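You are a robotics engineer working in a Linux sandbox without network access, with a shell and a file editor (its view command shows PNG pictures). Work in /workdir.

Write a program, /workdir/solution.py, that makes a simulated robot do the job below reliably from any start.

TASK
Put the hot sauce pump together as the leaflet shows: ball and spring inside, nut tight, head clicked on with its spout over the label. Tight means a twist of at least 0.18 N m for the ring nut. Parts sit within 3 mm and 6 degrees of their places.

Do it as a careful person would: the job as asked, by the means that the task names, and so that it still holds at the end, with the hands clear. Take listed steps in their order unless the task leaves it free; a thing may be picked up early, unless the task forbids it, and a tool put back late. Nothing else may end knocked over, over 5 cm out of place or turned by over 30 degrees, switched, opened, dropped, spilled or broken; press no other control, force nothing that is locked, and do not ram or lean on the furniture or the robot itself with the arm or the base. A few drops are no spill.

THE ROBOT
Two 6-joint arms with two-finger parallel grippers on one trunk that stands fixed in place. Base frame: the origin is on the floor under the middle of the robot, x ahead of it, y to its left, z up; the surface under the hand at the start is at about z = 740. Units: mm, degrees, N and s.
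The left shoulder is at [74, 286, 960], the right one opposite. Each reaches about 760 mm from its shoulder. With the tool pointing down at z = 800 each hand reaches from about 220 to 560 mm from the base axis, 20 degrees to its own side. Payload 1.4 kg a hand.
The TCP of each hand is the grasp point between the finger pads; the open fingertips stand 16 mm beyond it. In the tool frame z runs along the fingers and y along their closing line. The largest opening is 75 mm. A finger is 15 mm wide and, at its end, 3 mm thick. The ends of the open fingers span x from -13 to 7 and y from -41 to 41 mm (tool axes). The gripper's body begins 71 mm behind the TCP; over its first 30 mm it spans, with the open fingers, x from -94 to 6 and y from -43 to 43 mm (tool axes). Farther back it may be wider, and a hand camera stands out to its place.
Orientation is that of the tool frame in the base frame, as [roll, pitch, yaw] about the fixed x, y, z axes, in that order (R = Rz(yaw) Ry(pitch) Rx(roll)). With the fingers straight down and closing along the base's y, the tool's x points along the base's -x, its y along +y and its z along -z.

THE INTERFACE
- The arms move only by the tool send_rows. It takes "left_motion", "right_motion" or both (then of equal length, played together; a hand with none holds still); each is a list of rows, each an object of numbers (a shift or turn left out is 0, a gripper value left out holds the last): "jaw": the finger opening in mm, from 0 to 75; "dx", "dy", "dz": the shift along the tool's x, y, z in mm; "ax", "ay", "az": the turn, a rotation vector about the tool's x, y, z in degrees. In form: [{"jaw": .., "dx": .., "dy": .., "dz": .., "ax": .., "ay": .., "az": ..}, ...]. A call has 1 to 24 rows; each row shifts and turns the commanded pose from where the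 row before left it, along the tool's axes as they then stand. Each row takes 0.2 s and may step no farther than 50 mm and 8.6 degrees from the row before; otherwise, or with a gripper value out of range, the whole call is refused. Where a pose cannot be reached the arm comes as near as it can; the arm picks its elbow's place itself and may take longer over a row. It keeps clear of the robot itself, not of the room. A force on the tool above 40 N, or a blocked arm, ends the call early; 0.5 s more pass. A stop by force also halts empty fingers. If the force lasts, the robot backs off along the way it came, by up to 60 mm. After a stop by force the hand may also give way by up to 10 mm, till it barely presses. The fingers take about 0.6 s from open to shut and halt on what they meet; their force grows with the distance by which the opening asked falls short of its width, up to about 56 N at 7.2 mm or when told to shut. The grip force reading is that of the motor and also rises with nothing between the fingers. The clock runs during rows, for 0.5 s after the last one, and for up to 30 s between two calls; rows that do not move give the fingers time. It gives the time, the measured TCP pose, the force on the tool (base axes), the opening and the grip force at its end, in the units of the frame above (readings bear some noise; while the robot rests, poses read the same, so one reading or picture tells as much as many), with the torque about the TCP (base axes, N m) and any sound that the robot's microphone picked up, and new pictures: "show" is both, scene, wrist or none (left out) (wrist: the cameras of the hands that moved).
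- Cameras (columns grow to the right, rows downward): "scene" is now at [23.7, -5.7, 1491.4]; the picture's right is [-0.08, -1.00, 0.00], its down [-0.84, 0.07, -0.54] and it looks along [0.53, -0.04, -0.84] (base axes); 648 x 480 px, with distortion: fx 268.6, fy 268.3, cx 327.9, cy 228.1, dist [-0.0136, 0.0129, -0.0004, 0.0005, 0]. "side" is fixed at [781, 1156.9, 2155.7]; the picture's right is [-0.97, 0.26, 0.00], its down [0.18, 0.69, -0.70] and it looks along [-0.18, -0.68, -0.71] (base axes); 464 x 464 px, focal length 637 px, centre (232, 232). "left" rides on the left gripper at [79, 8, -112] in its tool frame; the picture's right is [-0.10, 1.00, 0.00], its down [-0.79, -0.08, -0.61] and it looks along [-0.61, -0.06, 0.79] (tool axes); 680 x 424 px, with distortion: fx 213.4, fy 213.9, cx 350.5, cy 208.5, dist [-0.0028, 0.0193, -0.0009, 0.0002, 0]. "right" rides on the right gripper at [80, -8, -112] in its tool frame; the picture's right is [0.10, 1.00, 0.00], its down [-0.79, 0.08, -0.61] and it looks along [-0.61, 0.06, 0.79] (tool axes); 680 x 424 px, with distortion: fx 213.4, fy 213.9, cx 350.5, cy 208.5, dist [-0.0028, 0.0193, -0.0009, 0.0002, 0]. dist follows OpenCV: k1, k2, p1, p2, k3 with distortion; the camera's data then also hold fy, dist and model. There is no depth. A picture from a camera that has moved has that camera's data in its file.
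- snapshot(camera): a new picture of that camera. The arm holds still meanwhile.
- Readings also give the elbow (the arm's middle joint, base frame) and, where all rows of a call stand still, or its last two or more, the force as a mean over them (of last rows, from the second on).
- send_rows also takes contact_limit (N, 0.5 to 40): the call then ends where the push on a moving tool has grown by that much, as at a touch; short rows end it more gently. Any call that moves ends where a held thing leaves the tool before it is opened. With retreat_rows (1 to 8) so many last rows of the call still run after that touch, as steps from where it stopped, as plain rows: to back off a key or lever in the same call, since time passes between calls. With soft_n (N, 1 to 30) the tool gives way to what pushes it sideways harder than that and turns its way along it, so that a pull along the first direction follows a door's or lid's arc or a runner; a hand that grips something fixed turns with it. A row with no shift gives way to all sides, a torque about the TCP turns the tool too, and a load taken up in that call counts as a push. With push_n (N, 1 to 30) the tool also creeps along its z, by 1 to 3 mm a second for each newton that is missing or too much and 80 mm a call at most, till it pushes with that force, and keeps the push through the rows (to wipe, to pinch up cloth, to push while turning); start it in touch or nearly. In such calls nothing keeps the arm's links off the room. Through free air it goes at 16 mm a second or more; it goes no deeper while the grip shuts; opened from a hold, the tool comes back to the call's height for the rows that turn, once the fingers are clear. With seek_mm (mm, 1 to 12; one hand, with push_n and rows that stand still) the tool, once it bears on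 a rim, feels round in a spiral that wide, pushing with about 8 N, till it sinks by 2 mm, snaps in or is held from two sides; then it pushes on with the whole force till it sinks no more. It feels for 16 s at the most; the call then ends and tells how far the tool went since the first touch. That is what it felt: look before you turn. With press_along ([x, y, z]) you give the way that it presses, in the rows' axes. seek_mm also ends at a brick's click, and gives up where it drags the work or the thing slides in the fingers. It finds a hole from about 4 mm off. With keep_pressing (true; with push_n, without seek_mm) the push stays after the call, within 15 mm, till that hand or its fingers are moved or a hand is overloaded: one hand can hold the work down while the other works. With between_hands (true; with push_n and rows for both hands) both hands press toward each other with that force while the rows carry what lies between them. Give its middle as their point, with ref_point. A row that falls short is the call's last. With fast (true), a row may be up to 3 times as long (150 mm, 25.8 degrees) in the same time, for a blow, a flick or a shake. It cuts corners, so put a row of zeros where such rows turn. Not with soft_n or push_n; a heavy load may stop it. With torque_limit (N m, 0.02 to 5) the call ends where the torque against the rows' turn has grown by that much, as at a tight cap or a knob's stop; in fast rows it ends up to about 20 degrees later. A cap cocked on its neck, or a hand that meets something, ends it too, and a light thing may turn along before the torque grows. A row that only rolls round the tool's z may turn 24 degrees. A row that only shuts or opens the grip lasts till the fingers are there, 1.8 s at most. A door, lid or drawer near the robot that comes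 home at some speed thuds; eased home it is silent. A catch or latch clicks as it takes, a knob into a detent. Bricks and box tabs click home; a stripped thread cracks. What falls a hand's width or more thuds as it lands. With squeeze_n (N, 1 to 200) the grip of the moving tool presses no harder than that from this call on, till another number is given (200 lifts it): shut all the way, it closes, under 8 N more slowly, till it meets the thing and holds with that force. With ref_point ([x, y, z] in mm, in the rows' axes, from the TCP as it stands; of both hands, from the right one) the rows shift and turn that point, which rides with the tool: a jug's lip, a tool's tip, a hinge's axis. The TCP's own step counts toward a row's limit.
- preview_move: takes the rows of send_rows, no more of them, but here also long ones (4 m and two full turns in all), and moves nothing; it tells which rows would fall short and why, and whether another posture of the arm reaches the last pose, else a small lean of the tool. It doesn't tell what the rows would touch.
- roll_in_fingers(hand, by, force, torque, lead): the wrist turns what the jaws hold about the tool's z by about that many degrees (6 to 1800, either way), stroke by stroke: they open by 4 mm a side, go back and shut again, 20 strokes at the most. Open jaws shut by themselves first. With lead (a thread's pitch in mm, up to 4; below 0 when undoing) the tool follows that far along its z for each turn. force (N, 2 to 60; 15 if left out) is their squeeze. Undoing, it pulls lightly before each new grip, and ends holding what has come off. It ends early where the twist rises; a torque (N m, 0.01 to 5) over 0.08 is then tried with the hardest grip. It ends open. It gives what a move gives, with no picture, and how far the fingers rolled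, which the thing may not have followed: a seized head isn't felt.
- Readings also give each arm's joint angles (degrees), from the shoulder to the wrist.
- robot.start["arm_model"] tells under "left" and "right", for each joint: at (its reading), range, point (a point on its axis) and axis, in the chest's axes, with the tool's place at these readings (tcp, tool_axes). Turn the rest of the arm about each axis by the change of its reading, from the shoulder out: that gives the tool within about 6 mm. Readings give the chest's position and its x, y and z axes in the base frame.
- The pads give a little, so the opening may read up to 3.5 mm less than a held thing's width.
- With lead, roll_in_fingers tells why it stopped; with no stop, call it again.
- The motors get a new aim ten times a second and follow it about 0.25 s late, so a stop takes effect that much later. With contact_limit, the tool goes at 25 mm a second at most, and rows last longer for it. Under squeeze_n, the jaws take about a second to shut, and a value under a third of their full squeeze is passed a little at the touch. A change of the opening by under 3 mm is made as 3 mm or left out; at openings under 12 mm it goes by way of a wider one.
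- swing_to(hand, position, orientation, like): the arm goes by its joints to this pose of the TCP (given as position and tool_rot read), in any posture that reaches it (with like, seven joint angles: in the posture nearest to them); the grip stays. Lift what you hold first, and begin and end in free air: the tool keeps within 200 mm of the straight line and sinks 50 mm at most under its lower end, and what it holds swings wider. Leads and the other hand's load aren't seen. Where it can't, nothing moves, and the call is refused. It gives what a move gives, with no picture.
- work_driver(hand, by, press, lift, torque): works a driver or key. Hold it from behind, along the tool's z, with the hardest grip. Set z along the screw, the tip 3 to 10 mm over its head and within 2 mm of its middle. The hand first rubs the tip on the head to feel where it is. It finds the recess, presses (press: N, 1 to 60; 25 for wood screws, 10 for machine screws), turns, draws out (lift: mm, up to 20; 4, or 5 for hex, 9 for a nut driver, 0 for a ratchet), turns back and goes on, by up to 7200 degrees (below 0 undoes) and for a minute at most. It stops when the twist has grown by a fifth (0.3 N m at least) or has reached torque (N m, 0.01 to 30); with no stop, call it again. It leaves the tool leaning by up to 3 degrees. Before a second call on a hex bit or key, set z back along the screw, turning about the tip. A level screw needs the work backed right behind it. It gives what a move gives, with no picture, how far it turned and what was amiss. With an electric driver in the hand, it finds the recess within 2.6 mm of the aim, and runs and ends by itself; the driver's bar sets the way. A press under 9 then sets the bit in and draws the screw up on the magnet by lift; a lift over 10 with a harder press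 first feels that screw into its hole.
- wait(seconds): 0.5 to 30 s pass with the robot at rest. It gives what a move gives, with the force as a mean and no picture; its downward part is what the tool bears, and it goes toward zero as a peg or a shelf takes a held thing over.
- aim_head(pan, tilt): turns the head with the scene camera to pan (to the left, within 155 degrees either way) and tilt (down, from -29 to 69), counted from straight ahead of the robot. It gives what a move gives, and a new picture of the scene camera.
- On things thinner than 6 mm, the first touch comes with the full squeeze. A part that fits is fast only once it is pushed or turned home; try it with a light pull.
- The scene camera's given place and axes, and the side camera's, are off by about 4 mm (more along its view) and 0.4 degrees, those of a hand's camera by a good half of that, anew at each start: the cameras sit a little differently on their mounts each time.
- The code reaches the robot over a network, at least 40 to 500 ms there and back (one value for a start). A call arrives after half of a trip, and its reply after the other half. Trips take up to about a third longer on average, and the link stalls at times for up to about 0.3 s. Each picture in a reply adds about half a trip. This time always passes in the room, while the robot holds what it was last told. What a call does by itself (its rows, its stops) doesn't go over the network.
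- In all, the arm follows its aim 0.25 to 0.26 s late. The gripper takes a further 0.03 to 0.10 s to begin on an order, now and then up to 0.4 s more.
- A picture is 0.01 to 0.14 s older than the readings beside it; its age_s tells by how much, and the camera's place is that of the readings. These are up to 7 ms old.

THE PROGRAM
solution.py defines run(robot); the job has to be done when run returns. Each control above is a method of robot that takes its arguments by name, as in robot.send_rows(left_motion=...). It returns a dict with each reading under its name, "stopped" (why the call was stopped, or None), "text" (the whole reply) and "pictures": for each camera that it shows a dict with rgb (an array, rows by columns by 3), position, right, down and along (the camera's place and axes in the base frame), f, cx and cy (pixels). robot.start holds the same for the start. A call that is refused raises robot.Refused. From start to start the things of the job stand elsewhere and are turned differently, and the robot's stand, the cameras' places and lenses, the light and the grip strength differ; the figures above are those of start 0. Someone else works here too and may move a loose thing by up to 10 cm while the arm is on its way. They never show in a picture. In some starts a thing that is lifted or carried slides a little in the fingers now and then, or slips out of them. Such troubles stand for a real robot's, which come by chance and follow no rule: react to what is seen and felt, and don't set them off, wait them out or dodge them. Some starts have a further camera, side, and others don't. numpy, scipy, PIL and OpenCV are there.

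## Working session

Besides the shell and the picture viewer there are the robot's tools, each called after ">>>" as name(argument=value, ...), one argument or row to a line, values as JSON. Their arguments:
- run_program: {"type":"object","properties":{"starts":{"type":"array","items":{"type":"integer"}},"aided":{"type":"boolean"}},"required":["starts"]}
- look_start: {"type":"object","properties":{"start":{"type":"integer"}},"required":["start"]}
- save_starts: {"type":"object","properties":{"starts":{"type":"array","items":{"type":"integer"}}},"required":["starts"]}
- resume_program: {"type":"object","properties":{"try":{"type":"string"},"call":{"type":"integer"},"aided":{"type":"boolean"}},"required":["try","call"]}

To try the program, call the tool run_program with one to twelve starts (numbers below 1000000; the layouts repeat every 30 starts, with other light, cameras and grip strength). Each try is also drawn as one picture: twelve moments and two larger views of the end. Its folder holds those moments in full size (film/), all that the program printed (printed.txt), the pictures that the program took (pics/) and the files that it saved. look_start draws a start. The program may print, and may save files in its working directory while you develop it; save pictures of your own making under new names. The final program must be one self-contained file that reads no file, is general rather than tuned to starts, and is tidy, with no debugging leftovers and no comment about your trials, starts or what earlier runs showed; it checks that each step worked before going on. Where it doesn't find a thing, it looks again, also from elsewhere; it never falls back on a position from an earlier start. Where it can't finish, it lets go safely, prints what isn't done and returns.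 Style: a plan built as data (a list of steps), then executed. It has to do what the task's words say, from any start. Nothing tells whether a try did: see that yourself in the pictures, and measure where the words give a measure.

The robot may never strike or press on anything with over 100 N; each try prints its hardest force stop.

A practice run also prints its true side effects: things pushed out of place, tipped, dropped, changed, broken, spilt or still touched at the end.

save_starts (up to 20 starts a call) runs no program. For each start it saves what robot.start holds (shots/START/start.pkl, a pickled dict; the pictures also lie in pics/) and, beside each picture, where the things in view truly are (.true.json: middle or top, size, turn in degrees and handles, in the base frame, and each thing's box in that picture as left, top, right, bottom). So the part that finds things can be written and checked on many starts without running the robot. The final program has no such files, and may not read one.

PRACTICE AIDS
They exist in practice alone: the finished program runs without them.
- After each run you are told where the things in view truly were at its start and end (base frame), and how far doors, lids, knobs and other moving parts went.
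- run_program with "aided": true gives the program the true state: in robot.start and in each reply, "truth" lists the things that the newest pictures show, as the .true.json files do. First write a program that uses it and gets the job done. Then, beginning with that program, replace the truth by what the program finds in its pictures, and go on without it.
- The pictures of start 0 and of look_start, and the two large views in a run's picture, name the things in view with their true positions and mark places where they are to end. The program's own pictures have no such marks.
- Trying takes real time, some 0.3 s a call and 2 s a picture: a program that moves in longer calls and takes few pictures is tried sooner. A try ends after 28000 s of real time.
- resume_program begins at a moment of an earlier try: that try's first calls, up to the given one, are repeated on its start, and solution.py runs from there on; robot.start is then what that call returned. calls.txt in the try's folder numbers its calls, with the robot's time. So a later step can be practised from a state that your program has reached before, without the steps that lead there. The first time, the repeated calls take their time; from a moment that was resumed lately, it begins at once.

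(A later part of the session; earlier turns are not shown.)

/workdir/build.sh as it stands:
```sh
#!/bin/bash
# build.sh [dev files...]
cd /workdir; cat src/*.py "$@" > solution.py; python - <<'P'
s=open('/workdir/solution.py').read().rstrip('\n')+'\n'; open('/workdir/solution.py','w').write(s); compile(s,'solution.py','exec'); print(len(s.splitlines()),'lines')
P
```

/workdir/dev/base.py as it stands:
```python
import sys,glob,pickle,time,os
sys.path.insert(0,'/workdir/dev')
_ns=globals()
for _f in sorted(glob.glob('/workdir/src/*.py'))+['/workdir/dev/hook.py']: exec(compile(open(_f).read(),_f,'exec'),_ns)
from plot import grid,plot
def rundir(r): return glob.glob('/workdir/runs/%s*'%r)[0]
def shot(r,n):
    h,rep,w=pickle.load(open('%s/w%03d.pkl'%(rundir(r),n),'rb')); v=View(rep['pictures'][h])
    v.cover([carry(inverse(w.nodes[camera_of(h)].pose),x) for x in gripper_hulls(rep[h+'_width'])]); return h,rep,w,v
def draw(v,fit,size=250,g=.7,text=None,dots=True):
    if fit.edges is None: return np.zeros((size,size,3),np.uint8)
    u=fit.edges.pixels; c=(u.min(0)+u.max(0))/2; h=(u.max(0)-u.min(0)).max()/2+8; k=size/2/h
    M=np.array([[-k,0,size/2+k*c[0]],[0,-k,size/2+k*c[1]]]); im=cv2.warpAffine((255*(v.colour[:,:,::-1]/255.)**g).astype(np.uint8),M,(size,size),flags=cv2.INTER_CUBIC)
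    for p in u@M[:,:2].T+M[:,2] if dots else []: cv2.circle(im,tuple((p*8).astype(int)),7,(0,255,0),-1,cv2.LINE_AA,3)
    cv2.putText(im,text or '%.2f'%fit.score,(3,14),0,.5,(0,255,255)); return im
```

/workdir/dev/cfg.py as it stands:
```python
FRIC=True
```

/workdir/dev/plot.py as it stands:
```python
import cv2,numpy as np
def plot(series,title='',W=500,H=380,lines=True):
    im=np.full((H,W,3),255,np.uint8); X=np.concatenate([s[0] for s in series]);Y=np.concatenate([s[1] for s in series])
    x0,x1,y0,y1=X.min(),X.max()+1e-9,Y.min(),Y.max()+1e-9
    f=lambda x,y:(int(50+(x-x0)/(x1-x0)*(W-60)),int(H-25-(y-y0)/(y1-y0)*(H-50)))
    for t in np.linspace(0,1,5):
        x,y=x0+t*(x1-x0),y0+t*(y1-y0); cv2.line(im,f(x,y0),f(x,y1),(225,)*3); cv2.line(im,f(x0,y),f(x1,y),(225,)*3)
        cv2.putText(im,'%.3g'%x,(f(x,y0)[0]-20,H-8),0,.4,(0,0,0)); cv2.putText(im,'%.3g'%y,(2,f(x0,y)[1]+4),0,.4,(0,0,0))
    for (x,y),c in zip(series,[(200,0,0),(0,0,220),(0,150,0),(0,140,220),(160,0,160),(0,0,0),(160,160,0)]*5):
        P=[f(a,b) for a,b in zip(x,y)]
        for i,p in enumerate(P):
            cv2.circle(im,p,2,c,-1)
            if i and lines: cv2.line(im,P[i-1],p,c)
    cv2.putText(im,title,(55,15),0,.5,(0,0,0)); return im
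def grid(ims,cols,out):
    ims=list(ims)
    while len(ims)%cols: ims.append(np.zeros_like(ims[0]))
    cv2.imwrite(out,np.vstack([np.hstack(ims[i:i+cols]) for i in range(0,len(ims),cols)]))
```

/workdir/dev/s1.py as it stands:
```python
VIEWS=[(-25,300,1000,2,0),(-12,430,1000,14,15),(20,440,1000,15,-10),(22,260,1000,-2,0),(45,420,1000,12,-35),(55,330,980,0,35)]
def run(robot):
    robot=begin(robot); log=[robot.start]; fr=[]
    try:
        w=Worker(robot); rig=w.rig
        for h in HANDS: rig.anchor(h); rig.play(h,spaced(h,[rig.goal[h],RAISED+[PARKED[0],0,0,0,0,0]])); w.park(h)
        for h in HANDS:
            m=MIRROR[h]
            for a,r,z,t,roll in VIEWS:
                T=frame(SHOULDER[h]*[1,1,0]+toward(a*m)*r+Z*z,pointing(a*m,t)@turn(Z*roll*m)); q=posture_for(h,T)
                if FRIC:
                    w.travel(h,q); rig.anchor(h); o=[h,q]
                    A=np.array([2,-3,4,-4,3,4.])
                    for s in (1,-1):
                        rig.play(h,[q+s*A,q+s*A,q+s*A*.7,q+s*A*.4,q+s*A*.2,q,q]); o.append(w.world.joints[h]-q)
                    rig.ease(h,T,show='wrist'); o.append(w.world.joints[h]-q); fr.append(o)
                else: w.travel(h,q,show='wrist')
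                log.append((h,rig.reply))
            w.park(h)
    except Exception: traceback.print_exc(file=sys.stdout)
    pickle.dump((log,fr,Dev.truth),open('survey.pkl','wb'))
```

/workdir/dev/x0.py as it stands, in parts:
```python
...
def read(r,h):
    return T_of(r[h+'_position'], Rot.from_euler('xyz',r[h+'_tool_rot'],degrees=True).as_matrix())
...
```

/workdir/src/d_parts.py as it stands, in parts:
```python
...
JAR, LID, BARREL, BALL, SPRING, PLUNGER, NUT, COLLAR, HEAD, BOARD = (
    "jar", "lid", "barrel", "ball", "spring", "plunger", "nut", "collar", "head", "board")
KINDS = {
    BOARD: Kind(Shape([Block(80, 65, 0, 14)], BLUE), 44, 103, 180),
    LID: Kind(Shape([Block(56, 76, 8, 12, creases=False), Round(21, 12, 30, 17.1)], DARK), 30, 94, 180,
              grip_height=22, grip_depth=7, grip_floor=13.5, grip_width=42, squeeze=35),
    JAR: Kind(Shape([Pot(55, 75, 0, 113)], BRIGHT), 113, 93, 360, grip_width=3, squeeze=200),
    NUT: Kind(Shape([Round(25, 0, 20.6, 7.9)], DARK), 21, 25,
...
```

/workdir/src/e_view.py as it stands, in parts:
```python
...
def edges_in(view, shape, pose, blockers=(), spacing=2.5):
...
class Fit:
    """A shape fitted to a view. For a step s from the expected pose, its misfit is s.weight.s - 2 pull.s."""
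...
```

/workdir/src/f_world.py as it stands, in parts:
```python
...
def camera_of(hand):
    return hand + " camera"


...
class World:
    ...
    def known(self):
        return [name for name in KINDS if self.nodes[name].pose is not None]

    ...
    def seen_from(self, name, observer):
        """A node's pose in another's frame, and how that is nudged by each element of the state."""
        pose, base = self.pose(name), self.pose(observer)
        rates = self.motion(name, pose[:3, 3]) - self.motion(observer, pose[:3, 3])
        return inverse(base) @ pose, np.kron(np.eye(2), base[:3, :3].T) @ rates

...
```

```bash
cd /workdir; cat runs/016*/out.txt
```

```text
[-15.  66.  47.  25.  90.   0.] [ 676.69 -465.24  818.72]
anchor e [-0.2 -0.9  0.4  0.8 -0.2 -0.4] aim-e [ 0.1  -0.75  0.04 -2.95 -0.65 -0.19] cart [-2.79 -0.96  6.28 -0.02  0.21  0.33]
[0.6, 1.5, -1.5, 1.4, 1.1, 2.2]
ease e [ 0.  -0.3  0.   0.1  0.   0. ] aim-e [-0.07 -0.31 -0.11 -0.9   0.11 -0.07] cart [-0.29  0.04  2.28 -0.03 -0.1   0.1 ]
ease e [-0.1 -0.1  0.3 -0.  -0.1  0. ] aim-e [ 0.59 -0.1   0.05 -2.2  -1.52  0.23] cart [-1.29 -0.16 -0.62  0.05  0.19 -0.  ]
ease e [ 0.  -0.1  0.1  0.1  0.   0. ] aim-e [-0.04 -0.13 -0.03 -0.86  0.05  0.2 ] cart [-0.69 -0.36  0.48  0.   -0.   -0.  ]
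ease e [ 0.  -0.1  0.2 -0.1 -0.1 -0.2] aim-e [ 0.27 -0.57 -0.33 -3.02 -0.62  0.17] cart [-0.69 -0.06 -0.52 -0.05  0.12  0.13]
ease e [ 0.   0.   0.3 -0.   0.  -0.1] aim-e [-0.08  0.21 -0.05 -3.79  0.04 -0.24] cart [-0.99  0.34 -1.32 -0.02  0.21  0.13]
hold e [ 0.   0.   0.2 -0.   0.  -0.1] aim-e [-0.28 -0.43 -0.65 -5.91  0.48 -0.1 ] cart [-0.89  0.24 -1.22 -0.02  0.21  0.13]
anchor e [ 0.   0.   0.2 -0.   0.  -0.1] aim-e [-0.05 -0.28 -0.41 -4.22 -0.03 -0.01] cart [-0.79  0.64 -1.12 -0.02  0.21  0.13]
[0.6, 2.2, -2.2, 1.4, 1.1, 1.5]
ease e [ 0.1  0.2 -0.2  0.1  0.1  0. ] aim-e [-0.14 -0.08 -0.33  0.14  0.51 -0.19] cart [ 0.01  0.94 -0.92 -0.05  0.12  0.03]
ease e [ 0.   0.2  0.   0.1  0.  -0.2] aim-e [-0.28  0.29  0.13  0.8   0.57 -0.28] cart [-1.29  0.34 -2.42 -0.07  0.33  0.17]
ease e [ 0.   0.3  0.1  0.1 -0.1 -0.1] aim-e [ 0.38 -0.79 -0.92 -4.72 -0.99  0.26] cart [-1.79  0.74 -4.22  0.13  0.48  0.1 ]
ease e [ 0.   0.4  0.3 -0.   0.  -0.1] aim-e [-0.59 -0.28 -0.67 -5.81  1.1  -0.51] cart [-2.19  1.24 -5.92  0.11  0.7   0.13]
ease e [ 0.1  0.2  0.1 -0.   0.1  0. ] aim-e [-0.14  0.2   0.14  0.42  0.75 -0.06] cart [-0.99  1.64 -2.62  0.08  0.29  0.1 ]
hold e [ 0.1  0.2  0.1 -0.   0.1  0. ] aim-e [ 0.21  0.22  0.18  0.68 -0.09  0.1 ] cart [-0.99  1.64 -2.62  0.08  0.29  0.1 ]
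anchor e [0.1 0.2 0.  0.1 0.  0. ] aim-e [ 0.32 -0.3  -0.72 -4.37 -0.44 -0.02] cart [-0.89  1.04 -2.82  0.08  0.29 -0.  ]
[0.6, 2.2, 1.5, -1.4, 1.1, 1.5]
ease e [ 0.   0.2  0.  -0.   0.  -0.2] aim-e [-0.07  0.02 -0.16 -0.75 -0.01 -0.37] cart [-0.89  0.24 -2.22 -0.09  0.23  0.17]
ease e [ 0.   0.7  0.  -0.2  0.   0. ] aim-e [ 0.05  0.23 -0.47 -2.58 -0.07  0.13] cart [-0.99  0.54 -6.82  0.06  0.5   0.03]
ease e [ 0.   0.6 -0.5  0.4 -0.1 -0.1] aim-e [-0.06  0.67 -0.5   0.23 -0.21 -0.12] cart [-1.09 -0.16 -3.82  0.13  0.48  0.1 ]
ease e [-0.1  0.4 -0.3  0.2 -0.2 -0.1] aim-e [ 0.16 -0.28 -1.05 -3.83 -0.92  0.01] cart [-1.19 -0.36 -3.62  0.18  0.37  0.07]
ease e [-0.1  0.5 -0.8  0.5 -0.2  0. ] aim-e [ 0.15  0.96 -0.4   2.31 -0.76  0.1 ] cart [ 0.01 -0.26 -1.52  0.12  0.17  0.07]
hold e [-0.1  0.5 -0.8  0.5 -0.2  0. ] aim-e [ 0.42  0.76 -0.49  2.23 -1.1   0.33] cart [ 0.01 -0.26 -1.52  0.12  0.17  0.07]
anchor e [-0.1  0.5 -0.3  0.4 -0.2  0. ] aim-e [ 0.01  0.69  0.35  5.36 -0.5  -0.08] cart [-1.49 -0.06 -3.72  0.23  0.56  0.07]
ease+anchor e [ 0.   0.4 -0.3  0.3 -0.1 -0.1] aim-e [ 0.33  0.32 -0.18  1.64 -0.73  0.03] cart [-0.89  0.34 -3.32  0.1   0.39  0.1 ]
ease+anchor e [ 0.   0.6 -0.7  0.6  0.  -0.2] aim-e [ 0.02  1.01 -0.17  3.71 -0.22  0.04] cart [-0.89  0.34 -3.42  0.06  0.5   0.13]
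ease+anchor e [0.  0.6 0.1 0.5 0.  0. ] aim-e [-0.22  0.44 -0.07 -0.42  0.65 -0.29] cart [-3.69  1.14 -7.92  0.31  1.16  0.1 ]
ease+anchor e [ 0.   0.6  0.2 -0.1  0.  -0.1] aim-e [ 0.33  0.06 -0.5  -4.14 -0.76  0.01] cart [-2.19  0.54 -7.02  0.18  0.68  0.1 ]
dir1 e [ 0.2 -1.5  0.9 -0.9  0.7  0.7] aim-e [-0.18 -2.45 -0.49 -9.32  1.26  0.37] cart [ 3.31  0.34 13.08 -0.49 -1.52 -0.77]
dir1 e [ 0.2 -1.4  0.6 -0.8  0.6  0.7] aim-e [ 0.27 -2.08 -0.74 -9.78  0.34  0.57] cart [ 3.71  0.14 13.68 -0.38 -1.66 -0.73]
dir1 e [ 0.3 -1.3  0.4 -0.8  0.9  0.7] aim-e [ 0.1  -1.8  -0.6  -7.52  1.23  0.25] cart [ 4.61  0.44 14.08 -0.62 -1.7  -0.84]
dir-1 e [-0.3  2.1 -0.6  0.9 -1.  -0.6] aim-e [-0.18  2.32  0.38  8.73 -1.17 -0.41] cart [ -6.59   0.14 -20.12   0.98   2.22   0.83]
dir-1 e [-0.4  2.1 -1.1  1.3 -1.  -0.7] aim-e [ 0.04  2.65  0.11  9.99 -1.86 -0.25] cart [ -6.39  -0.66 -18.52   0.83   2.26   0.8 ]
dir-1 e [-0.2  2.3 -1.4  1.3 -0.7 -0.5] aim-e [-0.41  2.57 -0.38  9.2  -0.24 -0.38] cart [ -4.99   0.34 -17.92   0.78   2.07   0.7 ]
[-15.  45.  88.  40.  90.   0.] [ 458.72 -406.84  779.56]
anchor e [-0.3 -0.7 -0.7  0.8 -0.5 -0.4] aim-e [-0.27 -0.36 -0.55  0.24 -0.35 -0.35] cart [ 2.08 -1.46  7.14  0.25 -0.59  0.15]
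[0.6, 1.5, -1.5, 1.4, 1.1, 2.2]
ease e [ 0.   0.1 -0.3  0.2 -0.1  0. ] aim-e [ 0.01 -0.3  -0.74 -1.33 -0.09 -0.3 ] cart [ 0.28  0.24  0.44  0.1  -0.03  0.01]
ease e [ 0.1  0.1 -0.1  0.1  0.1  0. ] aim-e [-0.09 -0.02 -0.28 -0.61  0.58  0.1 ] cart [-0.82  0.44 -0.66 -0.04  0.22  0.09]
ease e [ 0.   0.1 -0.1  0.2  0.   0.1] aim-e [-0.05 -0.45 -0.81 -2.67  0.07 -0.05] cart [-1.02  0.54 -0.56  0.05  0.19 -0.1 ]
ease e [ 0.   0.1 -0.2  0.2  0.2  0.3] aim-e [-0.11  0.08 -0.22  0.08  0.78  0.06] cart [-0.42  0.24 -0.06 -0.04  0.22 -0.21]
ease e [ 0.1  0.1  0.2 -0.   0.1  0.2] aim-e [ 0.28  0.33  0.48  1.15 -0.4   0.34] cart [-1.92  1.04 -1.66  0.08  0.29 -0.1 ]
hold e [ 0.1  0.1  0.2 -0.   0.1  0.2] aim-e [ 0.31 -0.02  0.14  0.17 -0.25  0.4 ] cart [-1.92  1.04 -1.66  0.08  0.29 -0.1 ]
anchor e [ 0.   0.1  0.2 -0.   0.   0.1] aim-e [-0.21  0.03  0.09 -0.44  0.71 -0.08] cart [-2.02  0.24 -1.76  0.08  0.29 -0.2 ]
[0.6, 2.2, -2.2, 1.4, 1.1, 1.5]
ease e [ 0.   0.4  0.3 -0.   0.  -0.1] aim-e [-0.05 -0.09 -0.4  -3.06 -0.02 -0.19] cart [-3.52  1.14 -3.86  0.08  0.7   0.09]
ease e [ 0.   0.4  0.  -0.1  0.1 -0.1] aim-e [-0.11  0.4  -0.14 -1.09  0.27 -0.29] cart [-1.52  0.44 -3.06  0.01  0.41  0.09]
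ease e [0.1 0.4 0.  0.1 0.1 0. ] aim-e [-0.15  0.46  0.42  2.89  0.94 -0.22] cart [-1.82  1.44 -2.66  0.03  0.51  0.09]
ease e [ 0.1  0.5 -0.2 -0.1  0.2  0. ] aim-e [ 0.12  0.36 -0.27 -0.07  0.24 -0.18] cart [ 0.28  0.34 -2.56 -0.17  0.15  0.18]
ease e [ 0.2  0.5 -0.2 -0.1  0.3  0.1] aim-e [-0.01  0.36 -0.46 -1.36  0.92  0.05] cart [-0.22  0.64 -2.66 -0.14  0.24  0.08]
hold e [ 0.2  0.5 -0.2 -0.1  0.3  0.1] aim-e [ 0.21  0.16 -0.6  -1.39  0.26  0.1 ] cart [-0.12  0.64 -2.66 -0.14  0.24  0.08]
anchor e [ 0.1  0.5 -0.2 -0.1  0.3  0.1] aim-e [ 0.14  0.22 -0.58 -1.63 -0.02  0.1 ] cart [-0.12  0.44 -2.56 -0.14  0.24 -0.02]
[0.6, 2.2, 1.5, -1.4, 1.1, 1.5]
ease e [ 0.   0.4 -0.2  0.2  0.1 -0.1] aim-e [ 0.01  0.74  0.26  2.02 -0.02 -0.39] cart [-1.32  0.24 -1.86  0.01  0.41  0.09]
ease e [ 0.   0.3  0.   0.2  0.  -0.1] aim-e [ 0.13  0.41 -0.01 -0.21 -0.43  0.19] cart [-1.52  0.64 -1.66  0.1   0.39  0.1 ]
ease e [ 0.   0.4 -0.3  0.2 -0.1 -0.1] aim-e [-0.01  0.33 -0.38  0.01 -0.08 -0.1 ] cart [-0.52  0.14 -1.46  0.17  0.26  0.11]
ease e [ 0.   0.4 -0.3  0.2 -0.1 -0.1] aim-e [-0.11 -0.1  -0.8  -1.44  0.32 -0.26] cart [-0.62  0.04 -1.66  0.17  0.26  0.11]
ease e [-0.1  0.4 -0.2  0.3 -0.1 -0.2] aim-e [ 0.22  0.43 -0.08  0.95 -1.06  0.06] cart [-1.72 -0.06 -2.26  0.22  0.46  0.11]
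hold e [-0.1  0.4 -0.2  0.3 -0.1 -0.2] aim-e [-0.09  0.57  0.11  1.82 -0.26  0.01] cart [-1.72 -0.16 -2.26  0.22  0.46  0.11]
anchor e [ 0.   0.4 -0.2  0.2 -0.1 -0.2] aim-e [ 0.17  0.25 -0.14  1.15 -0.33 -0.03] cart [-1.52  0.44 -2.26  0.22  0.46  0.21]
ease+anchor e [0.  0.3 0.1 0.1 0.  0. ] aim-e [ 0.13  0.25  0.19  0.89 -0.35  0.1 ] cart [-2.12  0.64 -1.96  0.13  0.48  0.1 ]
ease+anchor e [ 0.1  0.3  0.2 -0.1  0.  -0.1] aim-e [ 0.16  0.25  0.45  2.05  0.04 -0.01] cart [-1.62  1.14 -2.86  0.1   0.39  0.1 ]
ease+anchor e [ 0.   0.3  0.1 -0.   0.  -0.1] aim-e [ 0.    0.39 -0.   -1.19 -0.02 -0.16] cart [-1.72  0.24 -2.16  0.1   0.39 -0.  ]
ease+anchor e [ 0.1  0.4  0.3 -0.   0.   0.1] aim-e [ 0.23  0.04 -0.02 -0.78 -0.18  0.06] cart [-3.02  1.54 -3.76  0.18  0.68 -0.  ]
dir1 e [ 0.3 -1.3  0.9 -0.6  0.8  0.5] aim-e [ 0.55 -1.51 -0.   -6.2  -0.14  0.62] cart [ 0.58 -0.16  5.34 -0.93 -0.78 -0.39]
dir1 e [ 0.2 -1.4  0.8 -0.8  0.5  0.4] aim-e [ 0.06 -1.99 -0.25 -5.9   0.83 -0.06] cart [ 2.18  0.14  6.34 -0.72 -1.15 -0.25]
dir1 e [ 0.2 -1.1  0.8 -0.7  0.6  0.4] aim-e [-0.12 -1.49 -0.21 -6.39  1.54 -0.04] cart [ 1.18 -0.36  4.74 -0.86 -0.91 -0.28]
dir-1 e [-0.4  1.9 -0.9  0.8 -0.8 -0.6] aim-e [-0.13  2.08 -0.17  5.37 -1.53 -0.  ] cart [-4.32  0.24 -9.86  1.23  1.53  0.28]
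dir-1 e [-0.2  2.2 -1.4  1.2 -0.7 -0.7] aim-e [-0.28  2.5  -0.47  6.71 -0.36 -0.52] cart [ -3.82   1.04 -10.06   1.21   1.85   0.57]
dir-1 e [-0.4  1.9 -0.9  0.8 -0.8 -0.9] aim-e [-0.28  2.04 -0.03  6.66 -1.2  -0.22] cart [-4.42 -0.06 -9.96  1.16  1.66  0.47]
```

```bash
cd /workdir; echo "FRIC=False" > dev/cfg.py; ./build.sh dev/hook.py dev/cfg.py dev/s1.py
```

```text
1374 lines
```

>>> run_program(
  starts=[4,5,6,7,8,9,10,11,12,13,14,15],
  aided=true,
)

```text
start 4: the program ran to its end; ended at 58 s after 24 calls; force stops 0; side effects: none; picture: runs/017_start4/film.png
truly, at the start (base frame, mm): steel sauce jar middle [346.0, -123.0, 796.0], turned 90.0 degrees; pump lid middle [429.0, 75.0, 755.0], turned -80.0 degrees; pump barrel middle [603.0, 16.0, 792.0], turned 9.0 degrees; valve ball middle [354.0, -239.0, 747.0], turned 27.0 degrees; pump spring middle [592.0, -144.0, 760.0], turned 52.0 degrees; pump plunger middle [399.0, -29.0, 780.0], turned 169.0 degrees; portion collar middle [506.0, -52.0, 747.0], turned -179.0 degrees; ring nut middle [423.0, -511.0, 750.0], turned 74.0 degrees; spout head middle [583.0, 296.0, 754.0], turned 8.0 degrees; drying board middle [470.0, -280.0, 762.0], turned -90.0 degrees
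truly, at the end (base frame, mm): steel sauce jar middle [346.0, -123.0, 796.0], turned 90.0 degrees; pump lid middle [429.0, 75.0, 755.0], turned -80.0 degrees; pump barrel middle [603.0, 16.0, 792.0], turned 9.0 degrees; pump spring middle [592.0, -144.0, 760.0], turned 52.0 degrees; pump plunger middle [399.0, -29.0, 780.0], turned 169.0 degrees; portion collar middle [506.0, -52.0, 747.0], turned -179.0 degrees; ring nut middle [423.0, -511.0, 750.0], turned 74.0 degrees; spout head middle [583.0, 296.0, 754.0], turned 8.0 degrees; drying board middle [470.0, -280.0, 762.0], turned -90.0 degrees

start 5: the program ran to its end; ended at 58 s after 24 calls; force stops 0; side effects: none; picture: runs/017_start5/film.png
truly, at the start (base frame, mm): steel sauce jar middle [409.0, -84.0, 796.0], turned -115.0 degrees; pump lid middle [628.0, -61.0, 755.0], turned 172.0 degrees; pump barrel middle [480.0, -322.0, 806.0], turned 131.0 degrees; valve ball middle [560.0, -410.0, 747.0], turned -109.0 degrees; pump spring middle [400.0, -416.0, 760.0], turned 87.0 degrees; pump plunger middle [626.0, -217.0, 780.0], turned 58.0 degrees; portion collar middle [523.0, 303.0, 747.0], turned 25.0 degrees; ring nut middle [484.0, -471.0, 750.0], turned 172.0 degrees; spout head middle [540.0, 152.0, 754.0], turned -35.0 degrees; drying board middle [480.0, -280.0, 762.0], turned -96.0 degrees
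truly, at the end (base frame, mm): steel sauce jar middle [409.0, -84.0, 796.0], turned -115.0 degrees; pump lid middle [628.0, -61.0, 755.0], turned 172.0 degrees; pump barrel middle [480.0, -322.0, 806.0], turned 131.0 degrees; valve ball middle [560.0, -410.0, 747.0], turned -109.0 degrees; pump spring middle [400.0, -416.0, 760.0], turned 87.0 degrees; pump plunger middle [626.0, -217.0, 780.0], turned 58.0 degrees; portion collar middle [523.0, 303.0, 747.0], turned 25.0 degrees; ring nut middle [484.0, -471.0, 750.0], turned 172.0 degrees; spout head middle [540.0, 152.0, 754.0], turned -35.0 degrees; drying board middle [480.0, -280.0, 762.0], turned -96.0 degrees

start 6: the program ran to its end; ended at 61 s after 24 calls; force stops 0; side effects: none; picture: runs/017_start6/film.png
truly, at the start (base frame, mm): steel sauce jar middle [538.0, -7.0, 796.0], turned -92.0 degrees; pump lid middle [581.0, 166.0, 755.0], turned -156.0 degrees; pump barrel middle [429.0, -224.0, 792.0], turned 179.0 degrees; valve ball middle [553.0, -314.0, 747.0], turned 143.0 degrees; pump spring middle [511.0, -274.0, 760.0], turned -25.0 degrees; pump plunger middle [405.0, -86.0, 780.0], turned 8.0 degrees; portion collar middle [573.0, 351.0, 747.0], turned -71.0 degrees; ring nut middle [637.0, -176.0, 750.0], turned -169.0 degrees; spout head middle [498.0, 352.0, 754.0], turned 173.0 degrees; drying board middle [520.0, -180.0, 762.0], turned -90.0 degrees
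truly, at the end (base frame, mm): steel sauce jar middle [538.0, -7.0, 796.0], turned -92.0 degrees; pump lid middle [581.0, 166.0, 755.0], turned -156.0 degrees; pump barrel middle [429.0, -224.0, 792.0], turned 179.0 degrees; valve ball middle [553.0, -314.0, 747.0], turned 143.0 degrees; pump spring middle [511.0, -274.0, 760.0], turned -25.0 degrees; pump plunger middle [405.0, -86.0, 780.0], turned 8.0 degrees; portion collar middle [573.0, 351.0, 747.0], turned -71.0 degrees; ring nut middle [637.0, -176.0, 750.0], turned -169.0 degrees; spout head middle [498.0, 352.0, 754.0], turned 173.0 degrees

start 7: the program ran to its end; ended at 52 s after 24 calls; force stops 0; side effects: none; picture: runs/017_start7/film.png
truly, at the start (base frame, mm): steel sauce jar middle [633.0, -53.0, 796.0], turned -175.0 degrees; pump lid middle [704.0, 198.0, 755.0], turned 98.0 degrees; pump barrel middle [406.0, -117.0, 792.0], turned -60.0 degrees; valve ball middle [433.0, -51.0, 747.0], turned -170.0 degrees; pump spring middle [520.0, -505.0, 760.0], turned -70.0 degrees; pump plunger middle [448.0, -349.0, 780.0], turned -141.0 degrees; portion collar middle [453.0, 198.0, 747.0], turned -36.0 degrees; ring nut middle [652.0, -505.0, 750.0], turned 9.0 degrees; spout head middle [544.0, 154.0, 754.0], turned 17.0 degrees; drying board middle [488.0, -212.0, 762.0], turned -92.0 degrees
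truly, at the end (base frame, mm): steel sauce jar middle [633.0, -53.0, 796.0], turned -175.0 degrees; pump lid middle [704.0, 198.0, 755.0], turned 98.0 degrees; pump barrel middle [406.0, -117.0, 792.0], turned -60.0 degrees; valve ball middle [433.0, -51.0, 747.0], turned -170.0 degrees; pump spring middle [520.0, -505.0, 760.0], turned -70.0 degrees; pump plunger middle [448.0, -349.0, 780.0], turned -141.0 degrees; portion collar middle [453.0, 198.0, 747.0], turned -36.0 degrees; ring nut middle [652.0, -505.0, 750.0], turned 9.0 degrees; spout head middle [544.0, 154.0, 754.0], turned 17.0 degrees; drying board middle [488.0, -212.0, 762.0], turned -92.0 degrees

start 8: the program ran to its end; ended at 55 s after 24 calls; force stops 0; side effects: none; picture: runs/017_start8/film.png
truly, at the start (base frame, mm): steel sauce jar middle [437.0, -117.0, 796.0], turned -90.0 degrees; pump lid middle [337.0, 84.0, 755.0], turned -110.0 degrees; pump barrel middle [527.0, -306.0, 792.0], turned 90.0 degrees; valve ball middle [558.0, -584.0, 747.0], turned -84.0 degrees; pump spring middle [410.0, -469.0, 760.0], turned 172.0 degrees; pump plunger middle [588.0, -277.0, 780.0], turned 151.0 degrees; portion collar middle [665.0, -15.0, 747.0], turned -173.0 degrees; ring nut middle [448.0, -231.0, 750.0], turned -95.0 degrees; spout head middle [633.0, 103.0, 754.0], turned -66.0 degrees; drying board middle [536.0, -402.0, 762.0], turned -85.0 degrees
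truly, at the end (base frame, mm): steel sauce jar middle [437.0, -117.0, 796.0], turned -90.0 degrees; pump lid middle [337.0, 84.0, 755.0], turned -110.0 degrees; pump barrel middle [527.0, -306.0, 792.0], turned 90.0 degrees; pump spring middle [410.0, -469.0, 760.0], turned 172.0 degrees; pump plunger middle [588.0, -277.0, 780.0], turned 151.0 degrees; portion collar middle [665.0, -15.0, 747.0], turned -173.0 degrees; ring nut middle [448.0, -231.0, 750.0], turned -95.0 degrees; spout head middle [633.0, 103.0, 754.0], turned -66.0 degrees; drying board middle [536.0, -402.0, 762.0], turned -85.0 degrees; red tape gun middle [379.0, 709.0, 769.0], turned 10.0 degrees

start 9: the program ran to its end; ended at 62 s after 24 calls; force stops 0; side effects: none; picture: runs/017_start9/film.png
truly, at the start (base frame, mm): steel sauce jar middle [505.0, -163.0, 796.0], turned -100.0 degrees; pump lid middle [411.0, 2.0, 755.0], turned -81.0 degrees; pump barrel middle [360.0, -136.0, 792.0], turned 30.0 degrees; valve ball middle [436.0, -538.0, 747.0], turned -11.0 degrees; pump spring middle [337.0, -259.0, 760.0], turned -141.0 degrees; pump plunger middle [566.0, -375.0, 780.0], turned 18.0 degrees; portion collar middle [386.0, -103.0, 747.0], turned 105.0 degrees; ring nut middle [469.0, -484.0, 750.0], turned -170.0 degrees; spout head middle [614.0, 141.0, 754.0], turned 77.0 degrees; drying board middle [470.0, -330.0, 762.0], turned -90.0 degrees; pump leaflet middle [719.0, -160.0, 873.0], turned -88.0 degrees
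truly, at the end (base frame, mm): steel sauce jar middle [505.0, -163.0, 796.0], turned -100.0 degrees; pump lid middle [411.0, 2.0, 755.0], turned -81.0 degrees; pump barrel middle [360.0, -136.0, 792.0], turned 30.0 degrees; valve ball middle [436.0, -538.0, 747.0], turned -11.0 degrees; pump spring middle [337.0, -259.0, 760.0], turned -141.0 degrees; pump plunger middle [566.0, -375.0, 780.0], turned 18.0 degrees; portion collar middle [386.0, -103.0, 747.0], turned 105.0 degrees; ring nut middle [469.0, -484.0, 750.0], turned -170.0 degrees; spout head middle [614.0, 141.0, 754.0], turned 77.0 degrees; drying board middle [470.0, -330.0, 762.0], turned -90.0 degrees; red tape gun middle [329.0, 759.0, 769.0], turned 10.0 degrees

start 10: the program ran to its end; ended at 54 s after 24 calls; force stops 0; side effects: none; picture: runs/017_start10/film.png
truly, at the start (base frame, mm): steel sauce jar middle [554.0, -85.0, 796.0], turned -168.0 degrees; pump lid middle [431.0, 203.0, 755.0], turned -14.0 degrees; pump barrel middle [406.0, -483.0, 792.0], turned -72.0 degrees; valve ball middle [568.0, -345.0, 747.0], turned 65.0 degrees; pump spring middle [339.0, -31.0, 760.0], turned -33.0 degrees; pump plunger middle [399.0, -147.0, 751.0], turned 130.0 degrees; portion collar middle [416.0, -28.0, 747.0], turned 170.0 degrees; ring nut middle [246.0, -229.0, 750.0], turned -72.0 degrees; spout head middle [604.0, 109.0, 754.0], turned 70.0 degrees; drying board middle [467.0, -291.0, 762.0], turned -87.0 degrees
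truly, at the end (base frame, mm): steel sauce jar middle [554.0, -85.0, 796.0], turned -168.0 degrees; pump lid middle [431.0, 203.0, 755.0], turned -14.0 degrees; pump barrel middle [406.0, -483.0, 792.0], turned -72.0 degrees; valve ball middle [568.0, -345.0, 747.0], turned 65.0 degrees; pump spring middle [339.0, -31.0, 760.0], turned -33.0 degrees; pump plunger middle [399.0, -147.0, 751.0], turned 130.0 degrees; portion collar middle [416.0, -28.0, 747.0], turned 170.0 degrees; ring nut middle [246.0, -229.0, 750.0], turned -72.0 degrees; spout head middle [604.0, 109.0, 754.0], turned 70.0 degrees; drying board middle [467.0, -291.0, 762.0], turned -87.0 degrees

start 11: the program ran to its end; ended at 53 s after 24 calls; force stops 0; side effects: none; picture: runs/017_start11/film.png
truly, at the start (base frame, mm): steel sauce jar middle [489.0, -141.0, 796.0], turned 17.0 degrees; pump lid middle [500.0, 65.0, 755.0], turned -112.0 degrees; pump barrel middle [362.0, -37.0, 792.0], turned -54.0 degrees; valve ball middle [392.0, -359.0, 747.0], turned 151.0 degrees; pump spring middle [629.0, -304.0, 774.0], turned -40.0 degrees; pump plunger middle [606.0, -146.0, 780.0], turned 77.0 degrees; portion collar middle [348.0, -167.0, 747.0], turned -157.0 degrees; ring nut middle [396.0, -519.0, 750.0], turned 1.0 degrees; spout head middle [443.0, 233.0, 754.0], turned 76.0 degrees; drying board middle [576.0, -344.0, 762.0], turned -71.0 degrees
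truly, at the end (base frame, mm): steel sauce jar middle [489.0, -141.0, 796.0], turned 17.0 degrees; pump lid middle [500.0, 65.0, 755.0], turned -112.0 degrees; pump barrel middle [362.0, -37.0, 792.0], turned -54.0 degrees; valve ball middle [392.0, -359.0, 747.0], turned 151.0 degrees; pump spring middle [629.0, -304.0, 774.0], turned -40.0 degrees; pump plunger middle [606.0, -146.0, 780.0], turned 77.0 degrees; portion collar middle [348.0, -167.0, 747.0], turned -157.0 degrees; ring nut middle [396.0, -519.0, 750.0], turned 1.0 degrees; spout head middle [443.0, 233.0, 754.0], turned 76.0 degrees; drying board middle [576.0, -344.0, 762.0], turned -71.0 degrees

start 12: the program ran to its end; ended at 58 s after 24 calls; force stops 0; side effects: none; picture: runs/017_start12/film.png
truly, at the start (base frame, mm): steel sauce jar middle [470.0, -50.0, 796.0], turned -98.0 degrees; pump lid middle [448.0, 127.0, 755.0], turned 85.0 degrees; pump barrel middle [409.0, -346.0, 792.0], turned 102.0 degrees; valve ball middle [545.0, -386.0, 747.0], turned -42.0 degrees; pump spring middle [292.0, -155.0, 751.0], turned 73.0 degrees; pump plunger middle [598.0, -43.0, 780.0], turned 107.0 degrees; portion collar middle [566.0, 185.0, 747.0], turned 133.0 degrees; ring nut middle [632.0, -127.0, 750.0], turned 30.0 degrees; spout head middle [518.0, 294.0, 754.0], turned -167.0 degrees; drying board middle [378.0, -246.0, 762.0], turned -95.0 degrees
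truly, at the end (base frame, mm): steel sauce jar middle [470.0, -50.0, 796.0], turned -98.0 degrees; pump lid middle [448.0, 127.0, 755.0], turned 85.0 degrees; pump barrel middle [409.0, -346.0, 792.0], turned 102.0 degrees; valve ball middle [545.0, -386.0, 747.0], turned -42.0 degrees; pump spring middle [292.0, -155.0, 751.0], turned 73.0 degrees; pump plunger middle [598.0, -43.0, 780.0], turned 107.0 degrees; portion collar middle [566.0, 185.0, 747.0], turned 133.0 degrees; ring nut middle [632.0, -127.0, 750.0], turned 30.0 degrees; spout head middle [518.0, 294.0, 754.0], turned -167.0 degrees; drying board middle [378.0, -246.0, 762.0], turned -95.0 degrees

start 13: the program ran to its end; ended at 61 s after 24 calls; force stops 0; side effects: none; picture: runs/017_start13/film.png
truly, at the start (base frame, mm): steel sauce jar middle [477.0, -133.0, 796.0], turned 101.0 degrees; pump lid middle [496.0, 37.0, 755.0], turned -76.0 degrees; pump barrel middle [471.0, -561.0, 792.0], turned 102.0 degrees; valve ball middle [539.0, -297.0, 761.0], turned -108.0 degrees; pump spring middle [392.0, -484.0, 760.0], turned 95.0 degrees; pump plunger middle [352.0, -451.0, 780.0], turned -78.0 degrees; portion collar middle [309.0, 55.0, 747.0], turned 175.0 degrees; ring nut middle [311.0, -227.0, 750.0], turned -11.0 degrees; spout head middle [579.0, 241.0, 754.0], turned -87.0 degrees; drying board middle [539.0, -333.0, 762.0], turned -87.0 degrees
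truly, at the end (base frame, mm): steel sauce jar middle [477.0, -133.0, 796.0], turned 101.0 degrees; pump lid middle [496.0, 37.0, 755.0], turned -76.0 degrees; pump barrel middle [471.0, -561.0, 792.0], turned 102.0 degrees; valve ball middle [539.0, -297.0, 761.0], turned -108.0 degrees; pump spring middle [392.0, -484.0, 760.0], turned 95.0 degrees; pump plunger middle [352.0, -451.0, 780.0], turned -78.0 degrees; portion collar middle [309.0, 55.0, 747.0], turned 175.0 degrees; ring nut middle [311.0, -227.0, 750.0], turned -11.0 degrees; spout head middle [579.0, 241.0, 754.0], turned -87.0 degrees; drying board middle [539.0, -333.0, 762.0], turned -87.0 degrees; red tape gun middle [329.0, 759.0, 769.0], turned 10.0 degrees

start 14: the program ran to its end; ended at 54 s after 24 calls; force stops 0; side effects: none; picture: runs/017_start14/film.png
truly, at the start (base frame, mm): steel sauce jar middle [472.0, -49.0, 796.0], turned -92.0 degrees; pump lid middle [345.0, 133.0, 755.0], turned -38.0 degrees; pump barrel middle [555.0, -391.0, 792.0], turned 29.0 degrees; valve ball middle [390.0, -399.0, 747.0], turned 135.0 degrees; pump spring middle [452.0, -353.0, 751.0], turned -5.0 degrees; pump plunger middle [380.0, -180.0, 780.0], turned 8.0 degrees; portion collar middle [386.0, 307.0, 747.0], turned -43.0 degrees; ring nut middle [610.0, -35.0, 750.0], turned 21.0 degrees; spout head middle [558.0, 275.0, 754.0], turned 8.0 degrees; drying board middle [473.0, -239.0, 762.0], turned -88.0 degrees
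truly, at the end (base frame, mm): steel sauce jar middle [472.0, -49.0, 796.0], turned -92.0 degrees; pump lid middle [345.0, 133.0, 755.0], turned -38.0 degrees; pump barrel middle [555.0, -391.0, 792.0], turned 29.0 degrees; valve ball middle [390.0, -399.0, 747.0], turned 135.0 degrees; pump spring middle [452.0, -353.0, 751.0], turned -5.0 degrees; pump plunger middle [380.0, -180.0, 780.0], turned 8.0 degrees; portion collar middle [386.0, 307.0, 747.0], turned -43.0 degrees; ring nut middle [610.0, -35.0, 750.0], turned 21.0 degrees; spout head middle [558.0, 275.0, 754.0], turned 8.0 degrees; drying board middle [473.0, -239.0, 762.0], turned -88.0 degrees

start 15: the program ran to its end; ended at 51 s after 24 calls; force stops 0; side effects: none; picture: runs/017_start15/film.png
truly, at the start (base frame, mm): steel sauce jar middle [554.0, 117.0, 796.0], turned -124.0 degrees; pump lid middle [498.0, 282.0, 755.0], turned -91.0 degrees; pump barrel middle [433.0, -79.0, 792.0], turned -79.0 degrees; pump spring middle [451.0, -181.0, 774.0], turned -168.0 degrees; pump plunger middle [364.0, -93.0, 780.0], turned -86.0 degrees; portion collar middle [475.0, 383.0, 747.0], turned 96.0 degrees; ring nut middle [399.0, -319.0, 750.0], turned 29.0 degrees; spout head middle [330.0, 198.0, 754.0], turned -4.0 degrees; drying board middle [493.0, -163.0, 762.0], turned -82.0 degrees
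truly, at the end (base frame, mm): steel sauce jar middle [554.0, 117.0, 796.0], turned -124.0 degrees; pump lid middle [498.0, 282.0, 755.0], turned -91.0 degrees; pump barrel middle [433.0, -79.0, 792.0], turned -79.0 degrees; valve ball middle [566.0, -243.0, 747.0], turned -136.0 degrees; pump spring middle [451.0, -181.0, 774.0], turned -168.0 degrees; pump plunger middle [364.0, -93.0, 780.0], turned -86.0 degrees; portion collar middle [475.0, 383.0, 747.0], turned 96.0 degrees; ring nut middle [399.0, -319.0, 750.0], turned 29.0 degrees; spout head middle [330.0, 198.0, 754.0], turned -4.0 degrees
```

```bash
cd /workdir; grep -n "pic\|=====" runs/013_start4/out.txt | head -40; python - <<'P'
exec(open('/workdir/dev/base.py').read())
ims=[]
for n in range(1,21):
    h,rep,w,v=shot('013',n)
    if SPRING not in w.known(): continue
    p=w.seen_from(SPRING,camera_of(h))[0]; e=edges_in(v,KINDS[SPRING].shape,p)
    if len(e.points)<5: continue
    ims.append(draw(v,Fit(p,0,edges=e),300,text=str(n),dots=False))
grid(ims,5,'v/a.png')
P
```

```text
1:===== spring
3:    pic 1 r collar 0.92 spring 0.49
5:    pic 2 r collar 0.91 spring 0.02
7:    pic 3 r collar 0.88 spring 0.03
8:  [7 244s] pick miss [-2.28 -1.5  -1.21]
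10:    pic 4 r collar 0.90 spring 0.04
11:  [8 248s] pick miss [ 0.38 -1.06  0.1 ]
15:===== spring
17:    pic 5 r spring 0.39
19:    pic 6 r spring 0.47
21:    pic 7 r spring 0.40
22:  [21 283s] pick miss [-2.98  0.5  -0.83]
24:    pic 8 r spring 0.38
25:  [22 287s] pick miss [-5.25  0.2  -0.93]
27:    pic 9 r spring 0.54
28:  [23 291s] pick miss [6.88 0.05 3.42]
30:    pic 10 r spring 0.40
31:  [24 295s] pick miss [-3.99  0.3  -0.76]
33:    pic 11 r spring 0.54
37:    pic 12 r board 0.64 lid 0.68 barrel 0.75 spring 0.55
40:    pic 13 r board 0.58 lid 0.63 barrel 0.73 spring 0.66
43:    pic 14 r board 0.70 lid 0.69 barrel 0.73 spring 0.65
45:    pic 15 r board 0.67 lid 0.66 barrel 0.71 spring 0.62
48:    pic 16 r board 0.69 lid 0.66 barrel 0.72 spring 0.65
51:    pic 17 r board 0.61 lid 0.69 barrel 0.72
55:===== plunger
57:    pic 18 r lid 0.53 barrel 0.39 plunger 0.64 collar 0.91
59:    pic 19 r lid 0.49 barrel 0.33 plunger 0.50 collar 0.88
61:    pic 20 r lid 0.55 barrel 0.37 collar 0.87
62:  [43 352s] pick miss [-0.83 -0.87  0.24]
64:    pic 21 r lid 0.52 barrel 0.33 collar 0.88
67:    pic 22 r board 0.79 lid 0.68 barrel 0.76 plunger 0.78
69:    pic 23 r board 0.78 lid 0.70 barrel 0.82 plunger 0.74
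73:    pic 24 r board 0.77 lid 0.73 barrel 0.70 plunger 0.53
76:    pic 25 r board 0.77 lid 0.77 barrel 0.75 plunger 0.57
80:    pic 26 r board 0.78 lid 0.80 barrel 0.77 plunger 0.55
83:    pic 27 r board 0.75 lid 0.68 barrel 0.76 plunger 0.66
85:    pic 28 r board 0.77 lid 0.68 barrel 0.73 plunger 0.63
87:    pic 29 r board 0.74 lid 0.65 barrel 0.76 plunger 0.54
90:    pic 30 r board 0.74 lid 0.58 barrel 0.77 plunger 0.60
```

View /workdir/v/a.png

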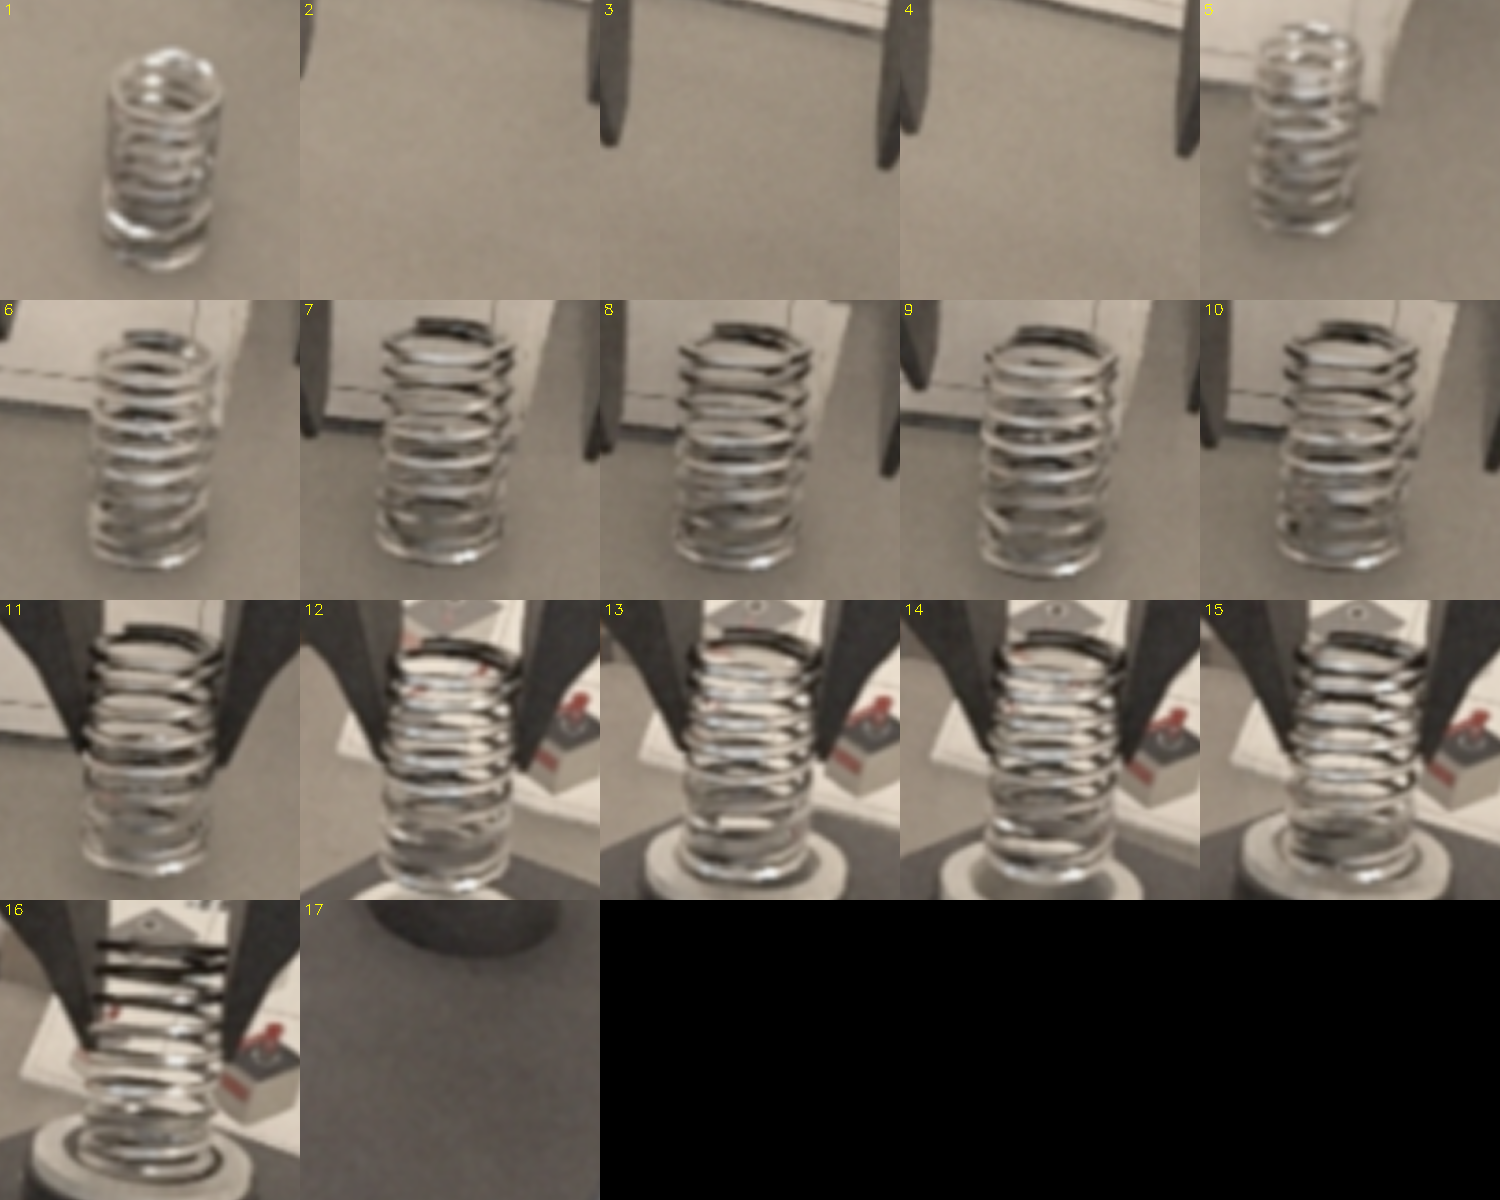

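```bash
cd /workdir; cat > dev/spr.py <<'P'
exec(open('/workdir/dev/base.py').read())
def tex(v,k=5,c=1.5):
    b=v.busy**2/(v.busy**2+(c*v.knee)**2)
    return cv2.GaussianBlur(cv2.morphologyEx(b,cv2.MORPH_CLOSE,cv2.getStructuringElement(cv2.MORPH_ELLIPSE,(k,k))),(0,0),.7)
ims=[]
for run,ns in (('013',(1,5,6,7,9,11,12,14)),('012',(4,5,6))):
  for n in ns:
    h,rep,w,v=shot(run,n)
    if SPRING not in w.known(): continue
    p=w.seen_from(SPRING,camera_of(h))[0]; e=edges_in(v,KINDS[SPRING].shape,p)
    if len(e.points)<5: continue
    a=draw(v,Fit(p,0,edges=e),200,text='%d k%.1f'%(n,v.knee),dots=False)
    v.colour=np.dstack([tex(v,7,1.0)*255]*3); ims.append(np.vstack([a,draw(v,Fit(p,0,edges=e),200,g=1,dots=True)]))
grid(ims,6,'v/a.png')
P
python dev/spr.py
```

```text
(no output)
```

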